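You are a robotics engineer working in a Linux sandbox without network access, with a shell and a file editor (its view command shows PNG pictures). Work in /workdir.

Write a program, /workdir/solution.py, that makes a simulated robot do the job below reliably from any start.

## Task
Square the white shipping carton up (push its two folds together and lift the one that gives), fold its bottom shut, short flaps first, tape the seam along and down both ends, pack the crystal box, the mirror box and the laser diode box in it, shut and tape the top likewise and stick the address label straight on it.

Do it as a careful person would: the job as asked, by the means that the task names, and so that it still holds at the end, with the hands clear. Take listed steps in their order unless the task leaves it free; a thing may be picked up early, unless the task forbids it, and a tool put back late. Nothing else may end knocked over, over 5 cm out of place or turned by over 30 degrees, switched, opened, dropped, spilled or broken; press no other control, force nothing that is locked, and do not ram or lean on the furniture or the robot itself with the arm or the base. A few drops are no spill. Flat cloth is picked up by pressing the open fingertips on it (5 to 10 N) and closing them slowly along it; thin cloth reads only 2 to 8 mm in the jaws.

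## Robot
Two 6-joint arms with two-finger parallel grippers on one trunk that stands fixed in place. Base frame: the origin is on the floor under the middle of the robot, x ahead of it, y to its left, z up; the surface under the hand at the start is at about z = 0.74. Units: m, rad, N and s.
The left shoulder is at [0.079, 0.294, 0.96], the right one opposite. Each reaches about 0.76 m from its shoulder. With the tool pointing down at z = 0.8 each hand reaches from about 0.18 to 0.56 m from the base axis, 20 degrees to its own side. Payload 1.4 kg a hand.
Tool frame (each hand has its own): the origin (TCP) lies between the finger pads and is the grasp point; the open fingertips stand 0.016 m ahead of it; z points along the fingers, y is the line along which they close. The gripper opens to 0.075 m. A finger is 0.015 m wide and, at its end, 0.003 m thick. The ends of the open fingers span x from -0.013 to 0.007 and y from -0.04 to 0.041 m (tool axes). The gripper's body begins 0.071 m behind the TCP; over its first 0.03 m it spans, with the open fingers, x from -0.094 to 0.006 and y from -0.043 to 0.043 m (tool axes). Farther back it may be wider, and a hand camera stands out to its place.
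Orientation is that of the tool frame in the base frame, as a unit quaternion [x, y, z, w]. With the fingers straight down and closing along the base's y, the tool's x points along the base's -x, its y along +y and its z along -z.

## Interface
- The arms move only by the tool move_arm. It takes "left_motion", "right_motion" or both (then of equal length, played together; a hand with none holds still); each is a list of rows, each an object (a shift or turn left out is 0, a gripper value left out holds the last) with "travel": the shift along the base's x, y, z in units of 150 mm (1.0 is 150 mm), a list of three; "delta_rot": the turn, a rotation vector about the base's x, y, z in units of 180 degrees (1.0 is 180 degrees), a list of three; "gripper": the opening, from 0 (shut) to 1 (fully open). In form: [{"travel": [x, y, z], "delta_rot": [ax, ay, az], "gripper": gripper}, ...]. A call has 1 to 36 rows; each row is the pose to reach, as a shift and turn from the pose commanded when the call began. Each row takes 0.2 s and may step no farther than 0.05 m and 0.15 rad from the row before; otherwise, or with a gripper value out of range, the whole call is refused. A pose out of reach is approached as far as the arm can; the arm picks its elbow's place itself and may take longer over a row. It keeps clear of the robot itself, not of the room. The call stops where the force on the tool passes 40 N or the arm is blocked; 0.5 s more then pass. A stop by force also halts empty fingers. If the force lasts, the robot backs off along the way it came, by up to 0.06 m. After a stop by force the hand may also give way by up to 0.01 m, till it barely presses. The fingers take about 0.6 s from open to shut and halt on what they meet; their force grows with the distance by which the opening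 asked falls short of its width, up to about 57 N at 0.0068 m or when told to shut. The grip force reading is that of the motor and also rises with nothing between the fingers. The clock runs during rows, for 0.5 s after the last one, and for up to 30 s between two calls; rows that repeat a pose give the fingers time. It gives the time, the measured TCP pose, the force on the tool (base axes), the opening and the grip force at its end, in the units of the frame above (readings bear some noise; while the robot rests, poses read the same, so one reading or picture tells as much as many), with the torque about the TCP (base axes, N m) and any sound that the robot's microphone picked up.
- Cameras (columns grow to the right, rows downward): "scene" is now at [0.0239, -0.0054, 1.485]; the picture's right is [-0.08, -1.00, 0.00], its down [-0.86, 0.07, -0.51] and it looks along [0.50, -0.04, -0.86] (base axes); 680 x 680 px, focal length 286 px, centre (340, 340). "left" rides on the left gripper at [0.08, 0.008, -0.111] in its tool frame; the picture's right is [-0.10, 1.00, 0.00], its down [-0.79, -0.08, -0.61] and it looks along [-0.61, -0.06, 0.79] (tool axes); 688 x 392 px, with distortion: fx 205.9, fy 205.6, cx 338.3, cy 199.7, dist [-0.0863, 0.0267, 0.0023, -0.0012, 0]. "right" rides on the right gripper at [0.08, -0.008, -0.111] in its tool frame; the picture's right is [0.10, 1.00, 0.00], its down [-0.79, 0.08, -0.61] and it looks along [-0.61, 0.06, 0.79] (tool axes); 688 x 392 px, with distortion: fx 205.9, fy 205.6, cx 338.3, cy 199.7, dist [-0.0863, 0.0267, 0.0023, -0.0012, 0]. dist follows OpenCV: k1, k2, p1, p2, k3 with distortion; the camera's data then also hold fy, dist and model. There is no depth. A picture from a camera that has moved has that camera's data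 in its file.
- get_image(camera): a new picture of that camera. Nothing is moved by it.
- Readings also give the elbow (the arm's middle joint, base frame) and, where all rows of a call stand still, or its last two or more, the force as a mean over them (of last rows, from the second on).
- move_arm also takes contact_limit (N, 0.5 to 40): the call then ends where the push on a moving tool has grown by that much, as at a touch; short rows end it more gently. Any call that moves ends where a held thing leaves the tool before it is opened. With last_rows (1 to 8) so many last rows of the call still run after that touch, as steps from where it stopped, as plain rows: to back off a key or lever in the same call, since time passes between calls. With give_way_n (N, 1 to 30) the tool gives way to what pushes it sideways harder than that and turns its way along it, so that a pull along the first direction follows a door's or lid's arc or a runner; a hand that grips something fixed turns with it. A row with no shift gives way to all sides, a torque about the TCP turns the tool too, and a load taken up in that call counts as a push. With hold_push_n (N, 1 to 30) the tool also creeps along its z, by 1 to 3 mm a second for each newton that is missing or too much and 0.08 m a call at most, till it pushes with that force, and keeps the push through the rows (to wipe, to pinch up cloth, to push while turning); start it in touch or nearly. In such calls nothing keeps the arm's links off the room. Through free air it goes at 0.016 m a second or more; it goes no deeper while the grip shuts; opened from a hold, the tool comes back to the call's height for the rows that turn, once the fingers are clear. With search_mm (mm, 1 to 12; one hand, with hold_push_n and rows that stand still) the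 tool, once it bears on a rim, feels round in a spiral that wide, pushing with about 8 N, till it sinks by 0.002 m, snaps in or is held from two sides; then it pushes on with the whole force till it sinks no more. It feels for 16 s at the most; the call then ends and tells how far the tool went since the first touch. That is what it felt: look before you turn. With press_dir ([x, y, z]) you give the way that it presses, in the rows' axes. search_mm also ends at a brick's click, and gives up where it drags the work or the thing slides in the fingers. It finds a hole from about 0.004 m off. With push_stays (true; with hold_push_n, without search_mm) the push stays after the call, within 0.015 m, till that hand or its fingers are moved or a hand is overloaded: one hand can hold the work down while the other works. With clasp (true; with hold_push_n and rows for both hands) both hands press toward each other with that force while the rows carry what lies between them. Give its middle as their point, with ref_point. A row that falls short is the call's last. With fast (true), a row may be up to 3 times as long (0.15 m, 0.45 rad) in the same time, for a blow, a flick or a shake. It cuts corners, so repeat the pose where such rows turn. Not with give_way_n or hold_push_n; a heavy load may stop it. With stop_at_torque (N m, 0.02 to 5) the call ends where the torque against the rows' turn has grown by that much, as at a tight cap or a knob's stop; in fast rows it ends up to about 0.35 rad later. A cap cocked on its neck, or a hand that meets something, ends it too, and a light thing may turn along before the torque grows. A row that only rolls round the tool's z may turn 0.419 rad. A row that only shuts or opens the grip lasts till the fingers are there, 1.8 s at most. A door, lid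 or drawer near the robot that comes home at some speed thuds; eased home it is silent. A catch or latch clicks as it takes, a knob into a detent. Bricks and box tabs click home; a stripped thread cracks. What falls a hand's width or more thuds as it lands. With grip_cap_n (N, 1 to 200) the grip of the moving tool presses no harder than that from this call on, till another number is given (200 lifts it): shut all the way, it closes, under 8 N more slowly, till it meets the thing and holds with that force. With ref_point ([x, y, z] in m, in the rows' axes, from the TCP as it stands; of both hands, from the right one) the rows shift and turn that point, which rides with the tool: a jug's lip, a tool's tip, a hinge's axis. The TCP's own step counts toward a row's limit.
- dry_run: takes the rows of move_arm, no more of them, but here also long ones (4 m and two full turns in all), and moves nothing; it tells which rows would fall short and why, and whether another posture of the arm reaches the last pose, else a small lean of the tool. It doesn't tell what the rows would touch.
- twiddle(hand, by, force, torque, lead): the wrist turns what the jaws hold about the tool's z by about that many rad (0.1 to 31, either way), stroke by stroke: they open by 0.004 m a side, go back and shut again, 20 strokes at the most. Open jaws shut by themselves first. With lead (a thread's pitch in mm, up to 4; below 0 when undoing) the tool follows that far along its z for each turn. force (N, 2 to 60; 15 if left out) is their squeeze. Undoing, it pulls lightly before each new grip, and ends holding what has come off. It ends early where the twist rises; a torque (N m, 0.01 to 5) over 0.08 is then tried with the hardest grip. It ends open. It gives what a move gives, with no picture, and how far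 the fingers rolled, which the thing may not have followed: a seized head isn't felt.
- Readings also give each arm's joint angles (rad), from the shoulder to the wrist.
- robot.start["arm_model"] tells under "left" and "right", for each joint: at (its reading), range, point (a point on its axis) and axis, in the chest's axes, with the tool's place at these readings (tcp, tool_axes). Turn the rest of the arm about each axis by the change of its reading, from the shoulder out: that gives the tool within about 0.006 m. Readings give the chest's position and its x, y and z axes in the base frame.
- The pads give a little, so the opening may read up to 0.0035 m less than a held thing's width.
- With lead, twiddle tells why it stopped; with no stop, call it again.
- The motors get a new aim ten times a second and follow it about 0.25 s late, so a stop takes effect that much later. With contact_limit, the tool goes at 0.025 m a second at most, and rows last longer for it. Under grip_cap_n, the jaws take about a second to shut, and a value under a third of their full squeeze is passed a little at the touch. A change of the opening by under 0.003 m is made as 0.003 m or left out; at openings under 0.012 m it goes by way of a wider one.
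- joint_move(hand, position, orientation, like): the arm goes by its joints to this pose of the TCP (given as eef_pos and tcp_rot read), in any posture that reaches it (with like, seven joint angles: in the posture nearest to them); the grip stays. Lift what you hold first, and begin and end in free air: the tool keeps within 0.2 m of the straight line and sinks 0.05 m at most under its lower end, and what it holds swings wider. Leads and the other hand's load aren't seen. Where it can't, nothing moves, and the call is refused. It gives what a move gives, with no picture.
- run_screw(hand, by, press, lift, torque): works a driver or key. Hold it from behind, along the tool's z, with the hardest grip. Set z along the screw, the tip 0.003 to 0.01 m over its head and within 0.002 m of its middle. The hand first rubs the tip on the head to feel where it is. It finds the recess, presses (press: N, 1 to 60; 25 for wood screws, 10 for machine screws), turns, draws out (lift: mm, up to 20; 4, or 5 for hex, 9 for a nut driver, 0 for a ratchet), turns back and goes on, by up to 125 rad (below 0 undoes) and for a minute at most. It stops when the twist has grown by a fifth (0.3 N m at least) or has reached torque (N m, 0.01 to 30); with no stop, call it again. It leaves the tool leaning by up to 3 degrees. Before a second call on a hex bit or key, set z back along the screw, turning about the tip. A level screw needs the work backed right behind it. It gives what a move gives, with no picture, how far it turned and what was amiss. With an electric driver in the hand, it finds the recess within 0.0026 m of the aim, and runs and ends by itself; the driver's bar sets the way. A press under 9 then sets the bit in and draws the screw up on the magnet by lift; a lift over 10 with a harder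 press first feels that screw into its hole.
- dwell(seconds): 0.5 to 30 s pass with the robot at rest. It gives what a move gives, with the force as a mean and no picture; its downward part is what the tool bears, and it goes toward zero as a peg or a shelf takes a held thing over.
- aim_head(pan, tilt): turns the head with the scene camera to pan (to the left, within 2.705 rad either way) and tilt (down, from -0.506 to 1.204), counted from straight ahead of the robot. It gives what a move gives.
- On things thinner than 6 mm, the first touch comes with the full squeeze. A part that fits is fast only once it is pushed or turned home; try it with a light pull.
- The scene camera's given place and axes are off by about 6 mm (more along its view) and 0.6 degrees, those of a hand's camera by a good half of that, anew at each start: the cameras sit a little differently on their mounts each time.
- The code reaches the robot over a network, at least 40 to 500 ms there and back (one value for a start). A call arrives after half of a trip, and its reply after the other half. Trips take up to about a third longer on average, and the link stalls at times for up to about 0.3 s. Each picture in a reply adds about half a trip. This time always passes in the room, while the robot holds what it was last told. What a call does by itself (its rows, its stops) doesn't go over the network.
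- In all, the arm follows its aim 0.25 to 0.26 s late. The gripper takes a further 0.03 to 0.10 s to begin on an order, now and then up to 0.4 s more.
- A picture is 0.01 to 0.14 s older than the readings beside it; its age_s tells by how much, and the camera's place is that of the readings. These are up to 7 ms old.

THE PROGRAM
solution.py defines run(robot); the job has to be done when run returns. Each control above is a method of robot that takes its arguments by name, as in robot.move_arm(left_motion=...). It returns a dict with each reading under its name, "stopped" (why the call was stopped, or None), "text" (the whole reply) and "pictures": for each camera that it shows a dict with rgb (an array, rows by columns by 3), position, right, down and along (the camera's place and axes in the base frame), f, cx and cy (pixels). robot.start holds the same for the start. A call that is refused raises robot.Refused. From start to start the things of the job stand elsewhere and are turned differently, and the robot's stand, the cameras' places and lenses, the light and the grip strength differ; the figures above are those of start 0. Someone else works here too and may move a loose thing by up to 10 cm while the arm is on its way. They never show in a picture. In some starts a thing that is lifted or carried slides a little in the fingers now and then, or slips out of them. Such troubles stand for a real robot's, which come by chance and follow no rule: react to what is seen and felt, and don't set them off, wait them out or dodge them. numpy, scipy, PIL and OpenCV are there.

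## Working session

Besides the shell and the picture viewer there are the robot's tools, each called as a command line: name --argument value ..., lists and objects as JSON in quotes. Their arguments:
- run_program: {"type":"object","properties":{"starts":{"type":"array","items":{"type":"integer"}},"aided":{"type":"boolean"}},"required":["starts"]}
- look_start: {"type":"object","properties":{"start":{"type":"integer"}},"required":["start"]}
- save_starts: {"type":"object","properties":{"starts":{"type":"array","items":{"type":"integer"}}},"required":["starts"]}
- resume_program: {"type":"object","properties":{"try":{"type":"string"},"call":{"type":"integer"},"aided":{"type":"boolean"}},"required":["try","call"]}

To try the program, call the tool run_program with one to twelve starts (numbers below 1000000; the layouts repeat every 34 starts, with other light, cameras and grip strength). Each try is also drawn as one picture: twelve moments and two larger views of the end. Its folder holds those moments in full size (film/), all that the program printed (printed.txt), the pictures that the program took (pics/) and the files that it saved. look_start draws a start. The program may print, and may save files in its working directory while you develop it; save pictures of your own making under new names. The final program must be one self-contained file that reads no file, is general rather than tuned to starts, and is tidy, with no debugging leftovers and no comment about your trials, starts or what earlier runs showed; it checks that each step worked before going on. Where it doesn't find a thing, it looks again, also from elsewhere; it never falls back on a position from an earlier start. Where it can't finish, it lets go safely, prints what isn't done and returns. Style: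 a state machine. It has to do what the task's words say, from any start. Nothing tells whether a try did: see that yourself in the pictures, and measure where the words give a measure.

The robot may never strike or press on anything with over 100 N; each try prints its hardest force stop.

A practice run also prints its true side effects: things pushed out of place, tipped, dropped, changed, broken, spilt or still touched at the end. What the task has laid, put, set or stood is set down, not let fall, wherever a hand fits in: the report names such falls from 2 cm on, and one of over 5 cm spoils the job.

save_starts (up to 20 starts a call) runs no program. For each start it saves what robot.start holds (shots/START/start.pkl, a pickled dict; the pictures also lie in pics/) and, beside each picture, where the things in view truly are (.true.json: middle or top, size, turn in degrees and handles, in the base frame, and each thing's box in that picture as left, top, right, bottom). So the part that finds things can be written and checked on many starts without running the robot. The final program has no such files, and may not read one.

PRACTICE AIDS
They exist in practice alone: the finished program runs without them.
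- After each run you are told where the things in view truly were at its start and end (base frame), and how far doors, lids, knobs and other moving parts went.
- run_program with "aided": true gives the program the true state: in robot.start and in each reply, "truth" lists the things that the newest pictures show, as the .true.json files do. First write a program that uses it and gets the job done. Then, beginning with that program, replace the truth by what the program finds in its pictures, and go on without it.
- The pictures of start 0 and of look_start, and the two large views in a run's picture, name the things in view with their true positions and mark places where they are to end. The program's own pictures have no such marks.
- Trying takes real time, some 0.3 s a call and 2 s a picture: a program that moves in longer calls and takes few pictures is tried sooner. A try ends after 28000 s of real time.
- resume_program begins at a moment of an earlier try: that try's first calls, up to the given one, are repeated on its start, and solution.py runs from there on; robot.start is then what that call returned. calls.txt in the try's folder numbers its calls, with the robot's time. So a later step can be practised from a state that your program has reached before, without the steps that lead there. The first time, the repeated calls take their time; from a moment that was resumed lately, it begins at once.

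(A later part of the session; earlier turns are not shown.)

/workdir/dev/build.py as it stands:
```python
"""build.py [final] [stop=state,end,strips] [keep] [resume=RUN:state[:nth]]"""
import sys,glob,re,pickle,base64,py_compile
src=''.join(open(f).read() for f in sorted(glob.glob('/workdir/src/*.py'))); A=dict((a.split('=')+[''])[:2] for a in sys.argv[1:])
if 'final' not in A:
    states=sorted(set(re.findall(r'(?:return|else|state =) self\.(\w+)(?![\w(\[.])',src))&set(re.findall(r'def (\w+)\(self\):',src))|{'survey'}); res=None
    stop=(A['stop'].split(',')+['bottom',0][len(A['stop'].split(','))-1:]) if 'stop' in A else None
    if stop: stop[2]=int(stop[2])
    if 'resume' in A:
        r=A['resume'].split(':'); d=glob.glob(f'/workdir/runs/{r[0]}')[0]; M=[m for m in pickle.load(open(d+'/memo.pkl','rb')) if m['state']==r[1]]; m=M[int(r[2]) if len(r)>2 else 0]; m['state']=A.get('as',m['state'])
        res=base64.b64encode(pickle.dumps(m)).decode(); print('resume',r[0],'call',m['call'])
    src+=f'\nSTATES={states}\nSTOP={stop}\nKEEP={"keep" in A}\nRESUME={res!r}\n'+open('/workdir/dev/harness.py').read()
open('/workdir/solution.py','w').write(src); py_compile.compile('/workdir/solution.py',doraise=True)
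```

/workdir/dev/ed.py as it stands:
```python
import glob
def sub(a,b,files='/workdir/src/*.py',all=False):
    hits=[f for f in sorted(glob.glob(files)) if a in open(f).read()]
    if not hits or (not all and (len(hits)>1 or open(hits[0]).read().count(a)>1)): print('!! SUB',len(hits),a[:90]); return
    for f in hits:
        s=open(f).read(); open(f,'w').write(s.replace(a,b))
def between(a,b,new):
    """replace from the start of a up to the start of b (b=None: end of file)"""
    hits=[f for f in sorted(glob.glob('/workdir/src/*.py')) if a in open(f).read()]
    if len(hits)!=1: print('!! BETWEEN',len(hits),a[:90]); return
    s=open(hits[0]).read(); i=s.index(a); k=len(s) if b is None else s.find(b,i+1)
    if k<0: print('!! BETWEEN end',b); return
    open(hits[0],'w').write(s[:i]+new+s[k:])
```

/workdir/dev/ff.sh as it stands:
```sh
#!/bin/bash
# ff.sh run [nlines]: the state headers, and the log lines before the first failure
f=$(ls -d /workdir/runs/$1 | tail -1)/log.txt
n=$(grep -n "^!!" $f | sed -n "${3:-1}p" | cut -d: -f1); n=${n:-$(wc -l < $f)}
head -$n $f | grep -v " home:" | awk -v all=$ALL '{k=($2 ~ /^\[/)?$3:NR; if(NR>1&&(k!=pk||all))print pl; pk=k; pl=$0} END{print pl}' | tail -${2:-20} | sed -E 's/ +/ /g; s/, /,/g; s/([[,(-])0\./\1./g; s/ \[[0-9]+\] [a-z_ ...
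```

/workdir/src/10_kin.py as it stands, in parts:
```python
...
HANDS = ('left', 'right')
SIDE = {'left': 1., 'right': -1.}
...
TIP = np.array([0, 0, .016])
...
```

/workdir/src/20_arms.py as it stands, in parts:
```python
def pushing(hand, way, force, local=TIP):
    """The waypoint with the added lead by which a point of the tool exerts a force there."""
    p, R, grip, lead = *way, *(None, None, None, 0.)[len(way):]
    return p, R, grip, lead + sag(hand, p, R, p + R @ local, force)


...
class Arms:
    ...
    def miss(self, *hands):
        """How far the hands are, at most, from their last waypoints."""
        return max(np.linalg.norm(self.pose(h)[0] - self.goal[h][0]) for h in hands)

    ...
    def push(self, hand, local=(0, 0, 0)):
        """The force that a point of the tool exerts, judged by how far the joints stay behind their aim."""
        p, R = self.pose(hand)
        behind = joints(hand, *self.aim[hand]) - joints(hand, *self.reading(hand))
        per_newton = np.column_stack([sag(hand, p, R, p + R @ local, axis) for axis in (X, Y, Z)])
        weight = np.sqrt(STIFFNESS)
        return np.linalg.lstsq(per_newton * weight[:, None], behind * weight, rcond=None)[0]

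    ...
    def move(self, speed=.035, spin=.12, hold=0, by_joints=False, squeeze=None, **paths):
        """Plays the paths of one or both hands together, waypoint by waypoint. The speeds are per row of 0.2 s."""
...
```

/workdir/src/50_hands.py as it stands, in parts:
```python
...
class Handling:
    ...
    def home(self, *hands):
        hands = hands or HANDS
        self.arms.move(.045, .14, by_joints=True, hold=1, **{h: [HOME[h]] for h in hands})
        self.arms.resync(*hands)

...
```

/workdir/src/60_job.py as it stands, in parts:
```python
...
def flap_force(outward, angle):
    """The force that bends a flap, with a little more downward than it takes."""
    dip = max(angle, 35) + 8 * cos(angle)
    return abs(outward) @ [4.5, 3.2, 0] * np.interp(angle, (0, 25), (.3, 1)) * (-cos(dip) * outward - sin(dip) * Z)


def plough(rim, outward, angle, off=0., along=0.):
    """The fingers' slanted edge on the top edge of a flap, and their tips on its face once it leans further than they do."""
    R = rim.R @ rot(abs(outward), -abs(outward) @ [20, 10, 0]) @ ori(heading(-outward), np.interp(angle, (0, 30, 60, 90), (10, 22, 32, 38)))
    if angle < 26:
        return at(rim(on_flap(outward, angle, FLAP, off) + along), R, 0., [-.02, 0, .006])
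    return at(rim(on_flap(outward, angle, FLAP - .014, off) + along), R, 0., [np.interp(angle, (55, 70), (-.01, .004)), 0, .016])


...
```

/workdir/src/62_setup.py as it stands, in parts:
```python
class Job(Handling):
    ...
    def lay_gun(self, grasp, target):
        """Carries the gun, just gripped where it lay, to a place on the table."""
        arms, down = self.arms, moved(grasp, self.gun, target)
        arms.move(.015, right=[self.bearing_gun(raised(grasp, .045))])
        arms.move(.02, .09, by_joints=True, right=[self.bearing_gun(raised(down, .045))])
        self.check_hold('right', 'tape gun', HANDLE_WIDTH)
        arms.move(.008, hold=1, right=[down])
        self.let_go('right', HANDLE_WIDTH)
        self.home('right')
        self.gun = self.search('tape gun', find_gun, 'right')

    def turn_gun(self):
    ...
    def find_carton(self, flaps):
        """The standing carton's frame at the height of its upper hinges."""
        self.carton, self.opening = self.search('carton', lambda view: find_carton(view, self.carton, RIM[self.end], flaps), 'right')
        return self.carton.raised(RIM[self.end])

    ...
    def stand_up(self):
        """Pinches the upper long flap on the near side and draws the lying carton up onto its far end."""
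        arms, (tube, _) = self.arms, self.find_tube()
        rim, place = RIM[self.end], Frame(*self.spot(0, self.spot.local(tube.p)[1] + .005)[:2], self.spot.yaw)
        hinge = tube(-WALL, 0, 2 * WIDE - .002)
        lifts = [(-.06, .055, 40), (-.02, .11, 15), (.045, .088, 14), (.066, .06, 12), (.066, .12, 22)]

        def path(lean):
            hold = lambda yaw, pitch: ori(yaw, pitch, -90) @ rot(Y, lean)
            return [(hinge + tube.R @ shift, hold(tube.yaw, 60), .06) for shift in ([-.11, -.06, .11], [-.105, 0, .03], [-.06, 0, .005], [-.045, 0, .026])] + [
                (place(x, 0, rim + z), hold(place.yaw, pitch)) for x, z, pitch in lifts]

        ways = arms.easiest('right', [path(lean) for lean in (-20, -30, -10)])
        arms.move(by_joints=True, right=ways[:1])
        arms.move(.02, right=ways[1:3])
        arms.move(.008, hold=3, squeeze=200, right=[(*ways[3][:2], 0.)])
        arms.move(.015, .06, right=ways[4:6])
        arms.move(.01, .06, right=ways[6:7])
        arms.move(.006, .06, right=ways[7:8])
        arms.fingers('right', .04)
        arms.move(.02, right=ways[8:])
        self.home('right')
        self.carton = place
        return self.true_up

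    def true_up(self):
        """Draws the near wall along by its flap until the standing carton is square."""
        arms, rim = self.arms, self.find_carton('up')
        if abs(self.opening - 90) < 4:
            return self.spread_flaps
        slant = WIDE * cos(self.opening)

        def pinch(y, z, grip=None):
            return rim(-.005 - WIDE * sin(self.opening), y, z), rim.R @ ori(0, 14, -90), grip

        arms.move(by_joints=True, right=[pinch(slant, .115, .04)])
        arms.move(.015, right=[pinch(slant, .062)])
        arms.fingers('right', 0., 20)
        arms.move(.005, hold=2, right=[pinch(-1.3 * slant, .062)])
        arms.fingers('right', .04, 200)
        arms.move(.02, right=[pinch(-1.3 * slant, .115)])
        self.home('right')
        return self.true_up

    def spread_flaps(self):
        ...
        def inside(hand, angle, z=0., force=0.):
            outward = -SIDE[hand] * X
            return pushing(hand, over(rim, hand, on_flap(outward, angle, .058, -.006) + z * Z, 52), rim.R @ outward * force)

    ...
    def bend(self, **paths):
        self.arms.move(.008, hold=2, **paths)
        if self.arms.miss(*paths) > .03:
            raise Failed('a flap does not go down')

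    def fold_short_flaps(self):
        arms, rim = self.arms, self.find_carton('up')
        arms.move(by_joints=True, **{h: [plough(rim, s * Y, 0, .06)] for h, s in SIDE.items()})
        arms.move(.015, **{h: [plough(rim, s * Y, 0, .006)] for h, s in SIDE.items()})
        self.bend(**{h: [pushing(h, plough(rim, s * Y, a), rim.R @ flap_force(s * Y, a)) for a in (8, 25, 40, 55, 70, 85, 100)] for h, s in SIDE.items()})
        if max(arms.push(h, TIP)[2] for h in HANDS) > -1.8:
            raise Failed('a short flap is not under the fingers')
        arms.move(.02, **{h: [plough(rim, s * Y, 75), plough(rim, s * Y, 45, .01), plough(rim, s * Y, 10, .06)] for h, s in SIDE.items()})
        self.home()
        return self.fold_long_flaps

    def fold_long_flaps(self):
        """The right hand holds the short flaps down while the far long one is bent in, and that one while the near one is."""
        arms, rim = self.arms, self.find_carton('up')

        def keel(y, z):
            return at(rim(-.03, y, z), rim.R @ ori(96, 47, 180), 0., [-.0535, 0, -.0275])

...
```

```bash
cd /workdir; dev/ff.sh 077_start20 32
```

```text
 72 :1043 r e[0,-7,-1] F[0,2,-1] g74 | C[.421,-.093,.744] y-90 t1 w87
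 73 :1050 r e[0,-3,0] F[0,1,-9] g75 | C[.421,-.093,.743] y-90 t1 w86
 74 :1045 l e[-2,0,-4] F[0,1,1] g0 | C[.421,-.092,.742] y-90 w85
 75 :1055 r e[-2,-3,3] F[0,2,-10] g74 | C[.412,-.096,.742] y-95 w135 let=4
 77 :1057 r e[2,1,-1] F[0,0,1] g74 | C[.412,-.095,.742] y-95 w93
 78 :1058 r e[1,0,-1] F[0,0,1] g74 | C[.412,-.095,.742] y-95 w92
== check_square bottom call 79 t 158 | C[.412,-.095,.742] y-95 w92
 ? find_tube False ('(.414,-.096,-4.7)',92.8) T(.412,-.095,-5.0)
== stand_up bottom call 80 t 158 | C[.412,-.095,.742] y-95 w92
 ? find_tube False ('(.414,-.096,-4.6)',92.7) T(.412,-.095,-5.0)
 82 :1084 r e[0,0,0] F[0,0,0] g59 | C[.412,-.095,.742] y-95 w92
 83 :1085 r e[0,1,2] F[1,0,-1] g59 | C[.412,-.095,.742] y-95 w92
 84 :1086 r e[4,1,10] F[1,0,-2] g3 | C[.417,-.092,.746] y-97 t5 w90 bab=-22 frt=4
 85 :1087 r e[5,4,5] F[0,0,-1] g3 | C[.295,-.079,.854] y-91 t64 w90 bab=-8 frt=3
 86 :1088 r e[0,4,6] F[1,0,-2] g3 | C[.326,-.081,.864] y-91 t79 w91 bab=3 frt=3
 87 :1089 r e[7,5,14] F[0,0,-3] g3 | C[.345,-.082,.866] y-91 t87 w92 bab=12 frt=3
 88 :1090 r e[4,3,4] F[0,0,-1] g40 | C[.335,-.083,.866] y-90 t90 w91
 89 :1091 r e[1,-1,-5] F[-1,0,1] g40 | C[.335,-.083,.866] y-90 t90 w91
== true_up bottom call 90 t 185 | C[.335,-.083,.866] y-90 t90 w91
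 ? find_carton 0.175 up ('(.413,-.082,.4)',90.4) T(.412,-.083,.0)
== spread_flaps bottom call 91 t 185 | C[.335,-.083,.866] y-90 t90 w91
 ? find_carton 0.175 up ('(.413,-.082,.4)',90.4) T(.412,-.083,.0)
 93 :1123 l e[-1,3,1] F[0,-1,-1] g0 r e[0,-2,0] F[0,0,0] g0 m19 | C[.335,-.083,.866] y-90 t90 w91
 94 :1124 l e[1,1,4] F[0,-1,-1] g0 r e[1,-1,-4] F[0,0,1] g0 | C[.335,-.083,.866] y-90 t90 w91
 95 :1125 l e[10,1,4] F[-4,-1,-1] g0 r e[-4,5,3] F[4,-1,0] g0 | C[.333,-.08,.866] y-78 t90 w80 bab=-16 frb=-12
 96 :1126 l e[0,1,-5] F[0,1,1] g0 r e[0,0,3] F[0,0,-1] g0 m18 | C[.332,-.084,.866] y-77 t90 w80
== fold_short_flaps bottom call 97 t 202 | C[.332,-.084,.866] y-77 t90 w80
 ? find_carton 0.175 up ('(.410,-.079,13.5)',79.3) T(.407,-.067,13.0)
 99 :1137 l e[-2,2,1] F[0,0,0] g0 r e[-1,-2,1] F[0,0,0] g0 m16 | C[.332,-.084,.866] y-77 t90 w80
 100 :1138 l e[0,0,1] F[0,0,-1] g0 r e[0,0,-1] F[0,0,1] g0 m18 | C[.332,-.084,.866] y-77 t90 w80
 101 :1131 l e[3,13,1] F[0,-2,-6] g0 r e[15,-6,32] a5 F[3,5,-15] g0 | C[.367,-.06,.865] y-52 t89 w24 bab=-7 leb=20 rib=8 frb=-20 frt=-14
!! fold_short_flaps Failed('a flap does not go down')
```

```bash
cd /workdir; python3 - <<'E'
import sys; sys.path.insert(0,'dev')
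from ed import *
sub('''        if abs(self.opening - 90) < 4:
            return self.spread_flaps
''','')
sub('''        self.home('right')
        return self.true_up
''','''        self.home('right')
        return self.fold_short_flaps
''')
sub('''        self.carton = place
        return self.true_up''','''        self.carton = place
        return self.fold_short_flaps''')
sub("-.006) + z * Z, 52)","-.006) + [0, -.018 * SIDE[hand], z], 52)")
between("    def fold_short_flaps(self):","        if max(arms.push(h, TIP)",'''    def fold_short_flaps(self):
        arms, rim = self.arms, self.find_carton('up')
        if abs(self.opening - 90) > 4:
            return self.true_up

        def folding(*angles):
            return {h: [pushing(h, plough(rim, s * Y, a), rim.R @ flap_force(s * Y, a)) for a in angles] for h, s in SIDE.items()}

        arms.move(by_joints=True, **{h: [plough(rim, s * Y, 0, .06)] for h, s in SIDE.items()})
        arms.move(.015, **{h: [plough(rim, s * Y, 0, .006)] for h, s in SIDE.items()})
        arms.move(.008, hold=2, **folding(8, 25))
        if arms.miss(*HANDS) > .022:
            arms.move(.015, **{h: [plough(rim, s * Y, 0, .06)] for h, s in SIDE.items()})
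            self.home()
            return self.spread_flaps
        self.bend(**folding(40, 55, 70, 85, 100))
''')
E
python3 dev/build.py keep resume=077_start20:true_up as=fold_short_flaps
```

```text
resume 077_start20 call 90
```

resume_program --try "077_start20" --call 90 --aided true

```text
start 20: the program ran to its end; ended at 282 s after 39 calls; force stops 0; side effects: none; picture: runs/078_start20/film.png
truly, at the start (base frame, m): white shipping carton middle [0.41, -0.111, 0.742], turned -88.0 degrees; crystal box middle [0.315, 0.209, 0.757], turned 171.0 degrees; white shipping carton inside top [0.365, -0.113, 0.818], turned -88.0 degrees; mirror box middle [0.371, 0.118, 0.757], turned -10.0 degrees; laser diode box middle [0.462, 0.199, 0.755], turned 42.0 degrees; address label middle [0.578, 0.125, 0.815], turned -105.0 degrees; white shipping carton front bottom flap middle [0.321, -0.114, 0.742], turned to 0.0 degrees (shut 90.0, open 0.0); white shipping carton left bottom flap middle [0.324, -0.079, 0.748], turned to 0.0 degrees (shut 90.0, open 0.0); white shipping carton back bottom flap middle [0.326, -0.264, 0.751], turned to 0.0 degrees (shut 90.0, open 0.0); white shipping carton left wall middle [0.409, -0.076, 0.748], turned to 2.0 degrees (shut 90.0, open 0.0); white shipping carton back wall middle [0.415, -0.261, 0.751], turned to 178.0 degrees (shut 90.0, open 0.0); white shipping carton left top flap middle [0.493, -0.073, 0.748], turned to 0.0 degrees (shut 90.0, open 0.0); white shipping carton front top flap middle [0.498, -0.108, 0.742], turned to 0.0 degrees (shut 90.0, open 0.0); white shipping carton back top flap middle [0.503, -0.258, 0.751], turned to 0.0 degrees (shut 90.0, open 0.0); label feeder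 middle [0.604, 0.119, 0.777], turned -105.0 degrees
truly, at the end (base frame, m): white shipping carton middle [0.31, -0.297, 0.866], turned -79.0 degrees; crystal box middle [0.315, 0.209, 0.757], turned 171.0 degrees; white shipping carton inside top [0.385, -0.283, 0.911], turned -79.0 degrees; mirror box middle [0.371, 0.118, 0.757], turned -10.0 degrees; laser diode box middle [0.462, 0.199, 0.755], turned 42.0 degrees; address label middle [0.578, 0.125, 0.815], turned -105.0 degrees; white shipping carton front bottom flap middle [0.309, -0.297, 0.955], turned to -0.9 degrees (shut 90.0, open 0.0); white shipping carton right bottom flap middle [0.403, -0.373, 0.944], turned to 36.5 degrees (shut 90.0, open 0.0); white shipping carton right wall middle [0.406, -0.395, 0.866], turned to 88.2 degrees (shut 90.0, open 0.0); red tape gun middle [0.384, -0.55, 0.769], turned -111.0 degrees; white shipping carton right top flap middle [0.406, -0.395, 0.782], turned to 0.2 degrees (shut 90.0, open 0.0); white shipping carton front top flap middle [0.31, -0.297, 0.778], turned to 0.4 degrees (shut 90.0, open 0.0); white shipping carton back bottom flap middle [0.461, -0.273, 0.955], turned to 1.3 degrees (shut 90.0, open 0.0); white shipping carton left bottom flap middle [0.366, -0.18, 0.951], turned to 7.5 degrees (shut 90.0, open 0.0); white shipping carton back wall middle [0.461, -0.273, 0.866], turned to 91.8 degrees (shut 90.0, open 0.0); white shipping carton left wall middle [0.365, -0.175, 0.866], turned to 88.2 degrees (shut 90.0, open 0.0)
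truly, parts that move: white shipping carton front bottom flap turns from 90 (shut) to 0 (open) degrees: 0 at the start, -0.9 to 1.3 on the way, -0.9 at the end; white shipping carton left bottom flap turns from 90 (shut) to 0 (open) degrees: 0 at the start, 0 to 19 on the way, 7.5 at the end; white shipping carton back bottom flap turns from 90 (shut) to 0 (open) degrees: 0 at the start, -21.7 to 12.1 on the way, 1.3 at the end; white shipping carton left wall turns from 90 (shut) to 0 (open) degrees: 2 at the start, 2 to 135 on the way, 88.2 at the end; white shipping carton back wall turns from 90 (shut) to 0 (open) degrees: 178 at the start, 45 to 178 on the way, 91.8 at the end; white shipping carton left top flap turns from 90 (shut) to 0 (open) degrees: 0 at the start, 0 to 4.3 on the way, 1.3 at the end; white shipping carton front top flap turns from 90 (shut) to 0 (open) degrees: 0 at the start, 0 to 4.5 on the way, 0.4 at the end; white shipping carton back top flap turns from 90 (shut) to 0 (open) degrees: 0 at the start, -1.4 to 0.4 on the way, 0.4 at the end
fold_short_flaps: a short flap is not under the fingers
fold_short_flaps: a short flap is not under the fingers
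fold_short_flaps: a short flap is not under the fingers
Not done: fold_short_flaps and all that follows it.
```

```bash
cd /workdir; ls; wc -l src/*.py; ls -d */ | tail -20
```

```text
__pycache__
dev
pics
runs
shots
solution.py
src
start0
tab.py
   77 src/00_base.py
   62 src/10_kin.py
  181 src/20_arms.py
  206 src/30_view.py
  197 src/40_things.py
  100 src/50_hands.py
   66 src/60_job.py
  311 src/62_setup.py
   85 src/64_tape.py
   31 src/69_machine.py
 1316 total
__pycache__/
dev/
pics/
runs/
shots/
src/
start0/
```

```bash
cd /workdir; cat src/00_base.py src/10_kin.py src/20_arms.py
```

```text
"""Sets up a shipping carton, packs three boxes in it, tapes it shut and labels it, with two arms.

Lengths are in metres and angles in degrees, except joint angles (rad). The carton's own frame has
x across the seam (away from the robot), y along the seam (to the left) and z up.
"""
import cv2
import numpy as np
from scipy.optimize import least_squares
from scipy.spatial.transform import Rotation

X, Y, Z = np.eye(3)
TABLE = .74


def unit(v):
    return np.asarray(v, float) / np.linalg.norm(v)


def cap(v, most):
    return v * min(1., most / max(np.linalg.norm(v), 1e-9))


def wrap(angle, period=360.):
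    return (angle + period / 2) % period - period / 2


def sin(angle):
    return np.sin(np.radians(angle))


def cos(angle):
    return np.cos(np.radians(angle))


def turn(rotvec):
    return Rotation.from_rotvec(rotvec).as_matrix()


def rotvec(R):
    return Rotation.from_matrix(R).as_rotvec()


def rot(axis, angle):
    return turn(unit(axis) * np.radians(angle))


def heading(v):
    return np.degrees(np.arctan2(v[1], v[0]))


def ori(yaw=0., pitch=0., roll=0.):
    """A tool orientation: the fingers point down, tipped by pitch toward the heading yaw, and rolled."""
    return rot(Z, yaw) @ rot(Y, 180 - pitch) @ rot(Z, roll)


class Frame:
    """A place on or over the table with a heading; calling it turns local coordinates into base ones."""

    def __init__(self, x, y, yaw, z=TABLE):
        self.p, self.yaw, self.R = np.array([x, y, z], float), float(yaw), rot(Z, yaw)

    def __call__(self, x, y=None, z=0.):
        return self.p + np.asarray(x if y is None else [x, y, z], float) @ self.R.T

    def local(self, points):
        return (np.asarray(points) - self.p) @ self.R

    def raised(self, height):
        return Frame(*self.p[:2], self.yaw, self.p[2] + height)

    def off(self, other):
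        return np.linalg.norm((self.p - other.p)[:2])

    @property
    def pose(self):
        return np.array([self.p[0], self.p[1], self.yaw])


# ---------------------------------------------------------------- the arms' geometry

HANDS = ('left', 'right')
SIDE = {'left': 1., 'right': -1.}
OTHER = {'left': 'right', 'right': 'left'}
LIMITS = np.array([[-2.5, 2.5], [-1.536, 2.059], [.464, 3.054], [-1.536, 1.536], [-1.536, 1.536], [-2.059, 2.059]])
STIFFNESS = np.array([80., 80., 80., 6.3, 6.3, 6.3])
UPPER_ARM, FOREARM, WRIST, ELBOW_SET = .264, .25224, .074, .24018
STRETCH = .513
WRIST_TO_TCP = np.array([.044, 0, .1662])
OPEN = .075
TIP = np.array([0, 0, .016])


def shoulder(hand):
    return np.array([.06, .3 * SIDE[hand], .96])


def joints(hand, p, R):
    """The six joint angles for a tool pose. Where it is too far, the elbow reads less than straight."""
    w = p - R @ WRIST_TO_TCP - shoulder(hand)
    swing = np.arctan2(w[1], w[0])
    c, s = np.cos(swing), np.sin(swing)
    A = np.array([[c, s, 0], [-s, c, 0], [0, 0, 1]]) @ R
    dip = np.arctan2(-A[2, 2], A[0, 2])
    u, v = np.hypot(w[0], w[1]) - .02 - WRIST * np.cos(dip), w[2] + WRIST * np.sin(dip)
    far = np.hypot(u, v)
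    d = np.clip(far, .03, STRETCH)
    lift = np.pi / 2 - np.arctan2(v, u) - np.arccos((UPPER_ARM ** 2 + d * d - FOREARM ** 2) / (2 * UPPER_ARM * d))
    bend = np.pi - np.arccos((UPPER_ARM ** 2 + FOREARM ** 2 - d * d) / (2 * UPPER_ARM * FOREARM)) + ELBOW_SET
    under = np.array([-np.sin(dip), 0, -np.cos(dip)])
    return np.array([swing, lift, bend - 10 * max(far - STRETCH, 0), dip - lift - bend + np.pi / 2,
                     np.arcsin(np.clip(A[1, 2], -1, 1)), np.arctan2(-under @ A[:, 1], under @ A[:, 0])])


def tool_pose(hand, q):
    """The tool pose at these joint angles."""
    swing, lift, bend, pitch, yaw, roll = q
    dip, fore = pitch + lift + bend - np.pi / 2, lift + bend - ELBOW_SET
    u = .02 + UPPER_ARM * np.sin(lift) + FOREARM * np.sin(fore) + WRIST * np.cos(dip)
    v = UPPER_ARM * np.cos(lift) + FOREARM * np.cos(fore) - WRIST * np.sin(dip)
    A = turn(swing * Z)
    R = A @ turn((np.pi / 2 + dip) * Y) @ turn(-yaw * X) @ turn(roll * Z)
    return shoulder(hand) + A @ [u, 0, v] + R @ WRIST_TO_TCP, R


def sag(hand, p, R, point, force):
    """How far the soft joints give at a pose under a force on a point of the tool."""
    q = joints(hand, p, R)
    p, R = tool_pose(hand, q)
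    torque = np.zeros(6)
    for i, nudge in enumerate(1e-4 * np.eye(6)):
        p1, R1 = tool_pose(hand, q + nudge)
        torque[i] = (p1 + R1 @ R.T @ (point - p) - point) @ force / 1e-4
    return torque / STIFFNESS


def at(point, R, grip=None, local=TIP):
    """The waypoint that brings a point of the tool to a place."""
    return np.asarray(point, float) - R @ np.asarray(local, float), R, grip


def pushing(hand, way, force, local=TIP):
    """The waypoint with the added lead by which a point of the tool exerts a force there."""
    p, R, grip, lead = *way, *(None, None, None, 0.)[len(way):]
    return p, R, grip, lead + sag(hand, p, R, p + R @ local, force)


class Failed(Exception):
    """A step did not work out."""


class Arms:
    """Moves the arms through waypoints (position, orientation, opening, lead); None keeps a value.

    Waypoints are true poses: error holds how far each arm's joints and foot are from their readings.
    The joints are soft, so each arm is aimed beyond its waypoint by a lead, which takes up loads.
    """

    def __init__(self, robot):
        self.robot, self.last = robot, robot.start
        self.error = {h: np.zeros(9) for h in HANDS}
        self.aim = {h: self.reading(h) for h in HANDS}
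        self.goal = dict(self.aim)
        self.lead = {h: np.zeros(6) for h in HANDS}
        self.grip = {h: None for h in HANDS}
        self.heard = ''

    def reading(self, hand):
        return np.array(self.last[hand + '_eef_pos']), Rotation.from_quat(self.last[hand + '_tcp_rot']).as_matrix()

    def pose(self, hand):
        p, R = tool_pose(hand, joints(hand, *self.reading(hand)) + self.error[hand][:6])
        return p + self.error[hand][6:], R

    def angles(self, hand, p, R, *_):
        """What the joints read at a true pose."""
        return joints(hand, p - self.error[hand][6:], R) - self.error[hand][:6]

    def nearest(self, hand, p, R):
        """The joint angles for a pose. Where it is out of reach, the orientation gives way before the fingertips' place."""
        q, low, high = self.angles(hand, p, R), LIMITS[:, 0] + .03, LIMITS[:, 1] - .03

        def misses(q):
            place, axes = tool_pose(hand, q + self.error[hand][:6])
            return np.append(place + self.error[hand][6:] + axes @ TIP - p - R @ TIP, .04 * rotvec(axes @ R.T))

        inside = np.clip(q, low, high)
        return q if (q == inside).all() else least_squares(misses, inside, bounds=(low - .001, high + .001), max_nfev=12).x

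    def margin(self, hand, path):
        """How far (rad) the joints stay from their limits along a path; negative where it is out of reach."""
        q = np.array([self.angles(hand, *way) for way in path])
        return min((q - LIMITS[:, 0]).min(), (LIMITS[:, 1] - q).min())

    def easiest(self, hand, paths, enough=.12):
        """The first of the paths that the arm can follow with ease, or else the one that comes nearest to that."""
        return max(paths, key=lambda path: min(self.margin(hand, path), enough))

    def point(self, hand, local):
        p, R = self.pose(hand)
        return p + R @ local

    def miss(self, *hands):
        """How far the hands are, at most, from their last waypoints."""
        return max(np.linalg.norm(self.pose(h)[0] - self.goal[h][0]) for h in hands)

    def gap(self, hand):
        return self.last[hand + '_finger_gap']

    def push(self, hand, local=(0, 0, 0)):
        """The force that a point of the tool exerts, judged by how far the joints stay behind their aim."""
        p, R = self.pose(hand)
        behind = joints(hand, *self.aim[hand]) - joints(hand, *self.reading(hand))
        per_newton = np.column_stack([sag(hand, p, R, p + R @ local, axis) for axis in (X, Y, Z)])
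        weight = np.sqrt(STIFFNESS)
        return np.linalg.lstsq(per_newton * weight[:, None], behind * weight, rcond=None)[0]

    def rest(self, seconds):
        self.last = self.robot.dwell(seconds=seconds)

    def move(self, speed=.035, spin=.12, hold=0, by_joints=False, squeeze=None, **paths):
        """Plays the paths of one or both hands together, waypoint by waypoint. The speeds are per row of 0.2 s."""
        rows = {h: [] for h in paths}
        for i in range(max(map(len, paths.values()))):
            legs = {h: self._leg(h, path[min(i, len(path) - 1)], by_joints) for h, path in paths.items()}
            count = max(self._count(leg, speed, spin) for leg, _ in legs.values())
            for h, (leg, grip) in legs.items():
                rows[h] += [(*leg(k / count), grip) for k in range(1, count + 1)]
        for h in rows:
            rows[h] += [rows[h][-1]] * hold
        self._send(rows, {} if squeeze is None else {'grip_cap_n': squeeze})

    def _leg(self, hand, way, by_joints):
        """The aim as a function of the progress toward a waypoint, and the opening to ask for on the way."""
        (p0, R0), lead0 = self.goal[hand], self.lead[hand]
        p, R, grip, lead = *way, *(None, None, None, np.zeros(6))[len(way):]
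        p, R = p0 if p is None else np.asarray(p, float), R0 if R is None else R
        q0, q1, twist = self.nearest(hand, p0, R0), self.nearest(hand, p, R), rotvec(R @ R0.T)

        def leg(t):
            q = q0 + t * (q1 - q0) if by_joints else self.nearest(hand, p0 + t * (p - p0), turn(t * twist) @ R0)
            return tool_pose(hand, np.clip(q + lead0 + t * (lead - lead0), LIMITS[:, 0] + .015, LIMITS[:, 1] - .015))

        self.goal[hand], self.lead[hand] = (p, R), lead
        self.grip[hand] = self.grip[hand] if grip is None else grip
        return leg, self.grip[hand]

    @staticmethod
    def _count(leg, speed, spin):
        poses = [leg(t) for t in np.linspace(0, 1, 7)]
        return int(1 + sum(max(np.linalg.norm(b[0] - a[0]) / speed, np.linalg.norm(rotvec(b[1] @ a[1].T)) / spin)
                           for a, b in zip(poses, poses[1:])))

    def _send(self, rows, options):
        """Sends the rows in as many calls as it takes, with steps put in where one would be too long."""
        rows, interrupted = list(zip(*([(h, *row) for row in hand_rows] for h, hand_rows in rows.items()))), 0
        self.heard = ''
        while rows:
            now, call, sent = dict(self.aim), {}, 0
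            for _ in range(36):
                if sent == len(rows):
                    break
                steps = [(p - now[h][0], rotvec(R @ now[h][1].T)) for h, p, R, _ in rows[sent]]
                parts = int(1 + max(max(np.linalg.norm(s) / .049, np.linalg.norm(t) / .147) for s, t in steps))
                for (h, _, _, grip), (shift, twist) in zip(rows[sent], steps):
                    now[h] = now[h][0] + shift / parts, turn(twist / parts) @ now[h][1]
                    row = {'travel': ((now[h][0] - self.aim[h][0]) / .15).tolist(),
                           'delta_rot': (rotvec(now[h][1] @ self.aim[h][1].T) / np.pi).tolist()}
                    call.setdefault(h + '_motion', []).append(row if grip is None else {**row, 'gripper': grip / OPEN})
                sent += parts == 1
            self.last = self.robot.move_arm(**call, **options)
            self.heard += str(self.last.get('heard', ''))
            stop = self.last['stopped'] or ' '.join(k for k in self.last if 'out of reach' in k)
            if not stop:
                self.aim, rows = now, rows[sent:]
                continue
            moved = [h for h, *_ in rows[0]]
            self.aim.update({h: self.reading(h) for h in moved})
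            if 'held thing' in stop and interrupted < 2:
                rows = rows[min(range(sent or 1), key=lambda i: sum(
                    np.linalg.norm(p - self.aim[h][0]) for h, p, _, _ in rows[i])):]
                interrupted += 1
                continue
            self.slacken(*moved)
            raise Failed(f'the arm was stopped ({stop})')

    def slacken(self, *hands):
        """Takes where the hands are as their waypoints, so that the next move eases off from there."""
        for h in hands:
            self.goal[h] = self.pose(h)
            self.lead[h] = joints(h, *self.aim[h]) - joints(h, *self.reading(h))

    def track(self, most=12., again=0, speed=.015, spin=.08, **paths):
        """Follows the paths against resistance, adding to the lead what each waypoint is missed by.

        No hand is led to push with more than about `most` newtons.
        """
        for i in range(max(map(len, paths.values())) + again):
            lead = {}
            for h in paths:
                lead[h] = self.lead[h]
                if i:
                    lead[h] = lead[h] + .8 * (self.nearest(h, *self.goal[h]) - joints(h, *self.reading(h)))
                    lead[h] = np.clip(lead[h] * min(1., most / max(np.linalg.norm(self.push(h)), 1e-6)), -.3, .3)
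            self.move(speed, spin, **{h: [(*path[min(i, len(path) - 1)], None)[:3] + (lead[h],)] for h, path in paths.items()})

    def shift(self, speed=.03, **shifts):
        """Moves hands from where they are by the given shifts, one after the other, and drops their leads."""
        self.slacken(*shifts)
        self.move(speed, **{h: [(self.goal[h][0] + s,) for s in np.reshape(shift, (-1, 3))] for h, shift in shifts.items()})

    def fingers(self, hand, grip, squeeze=None):
        self.move(hold=2, squeeze=squeeze, **{hand: [(None, None, grip, self.lead[hand])]})

    def resync(self, *hands):
        """At rest in free air the hands are where they are aimed; this clears what a stop has left over."""
        for h in hands:
            p, R = self.reading(h)
            if np.linalg.norm(p - self.aim[h][0]) > .008 or np.linalg.norm(rotvec(R @ self.aim[h][1].T)) > .035:
                self.aim[h] = p, R
                self.slacken(h)
```

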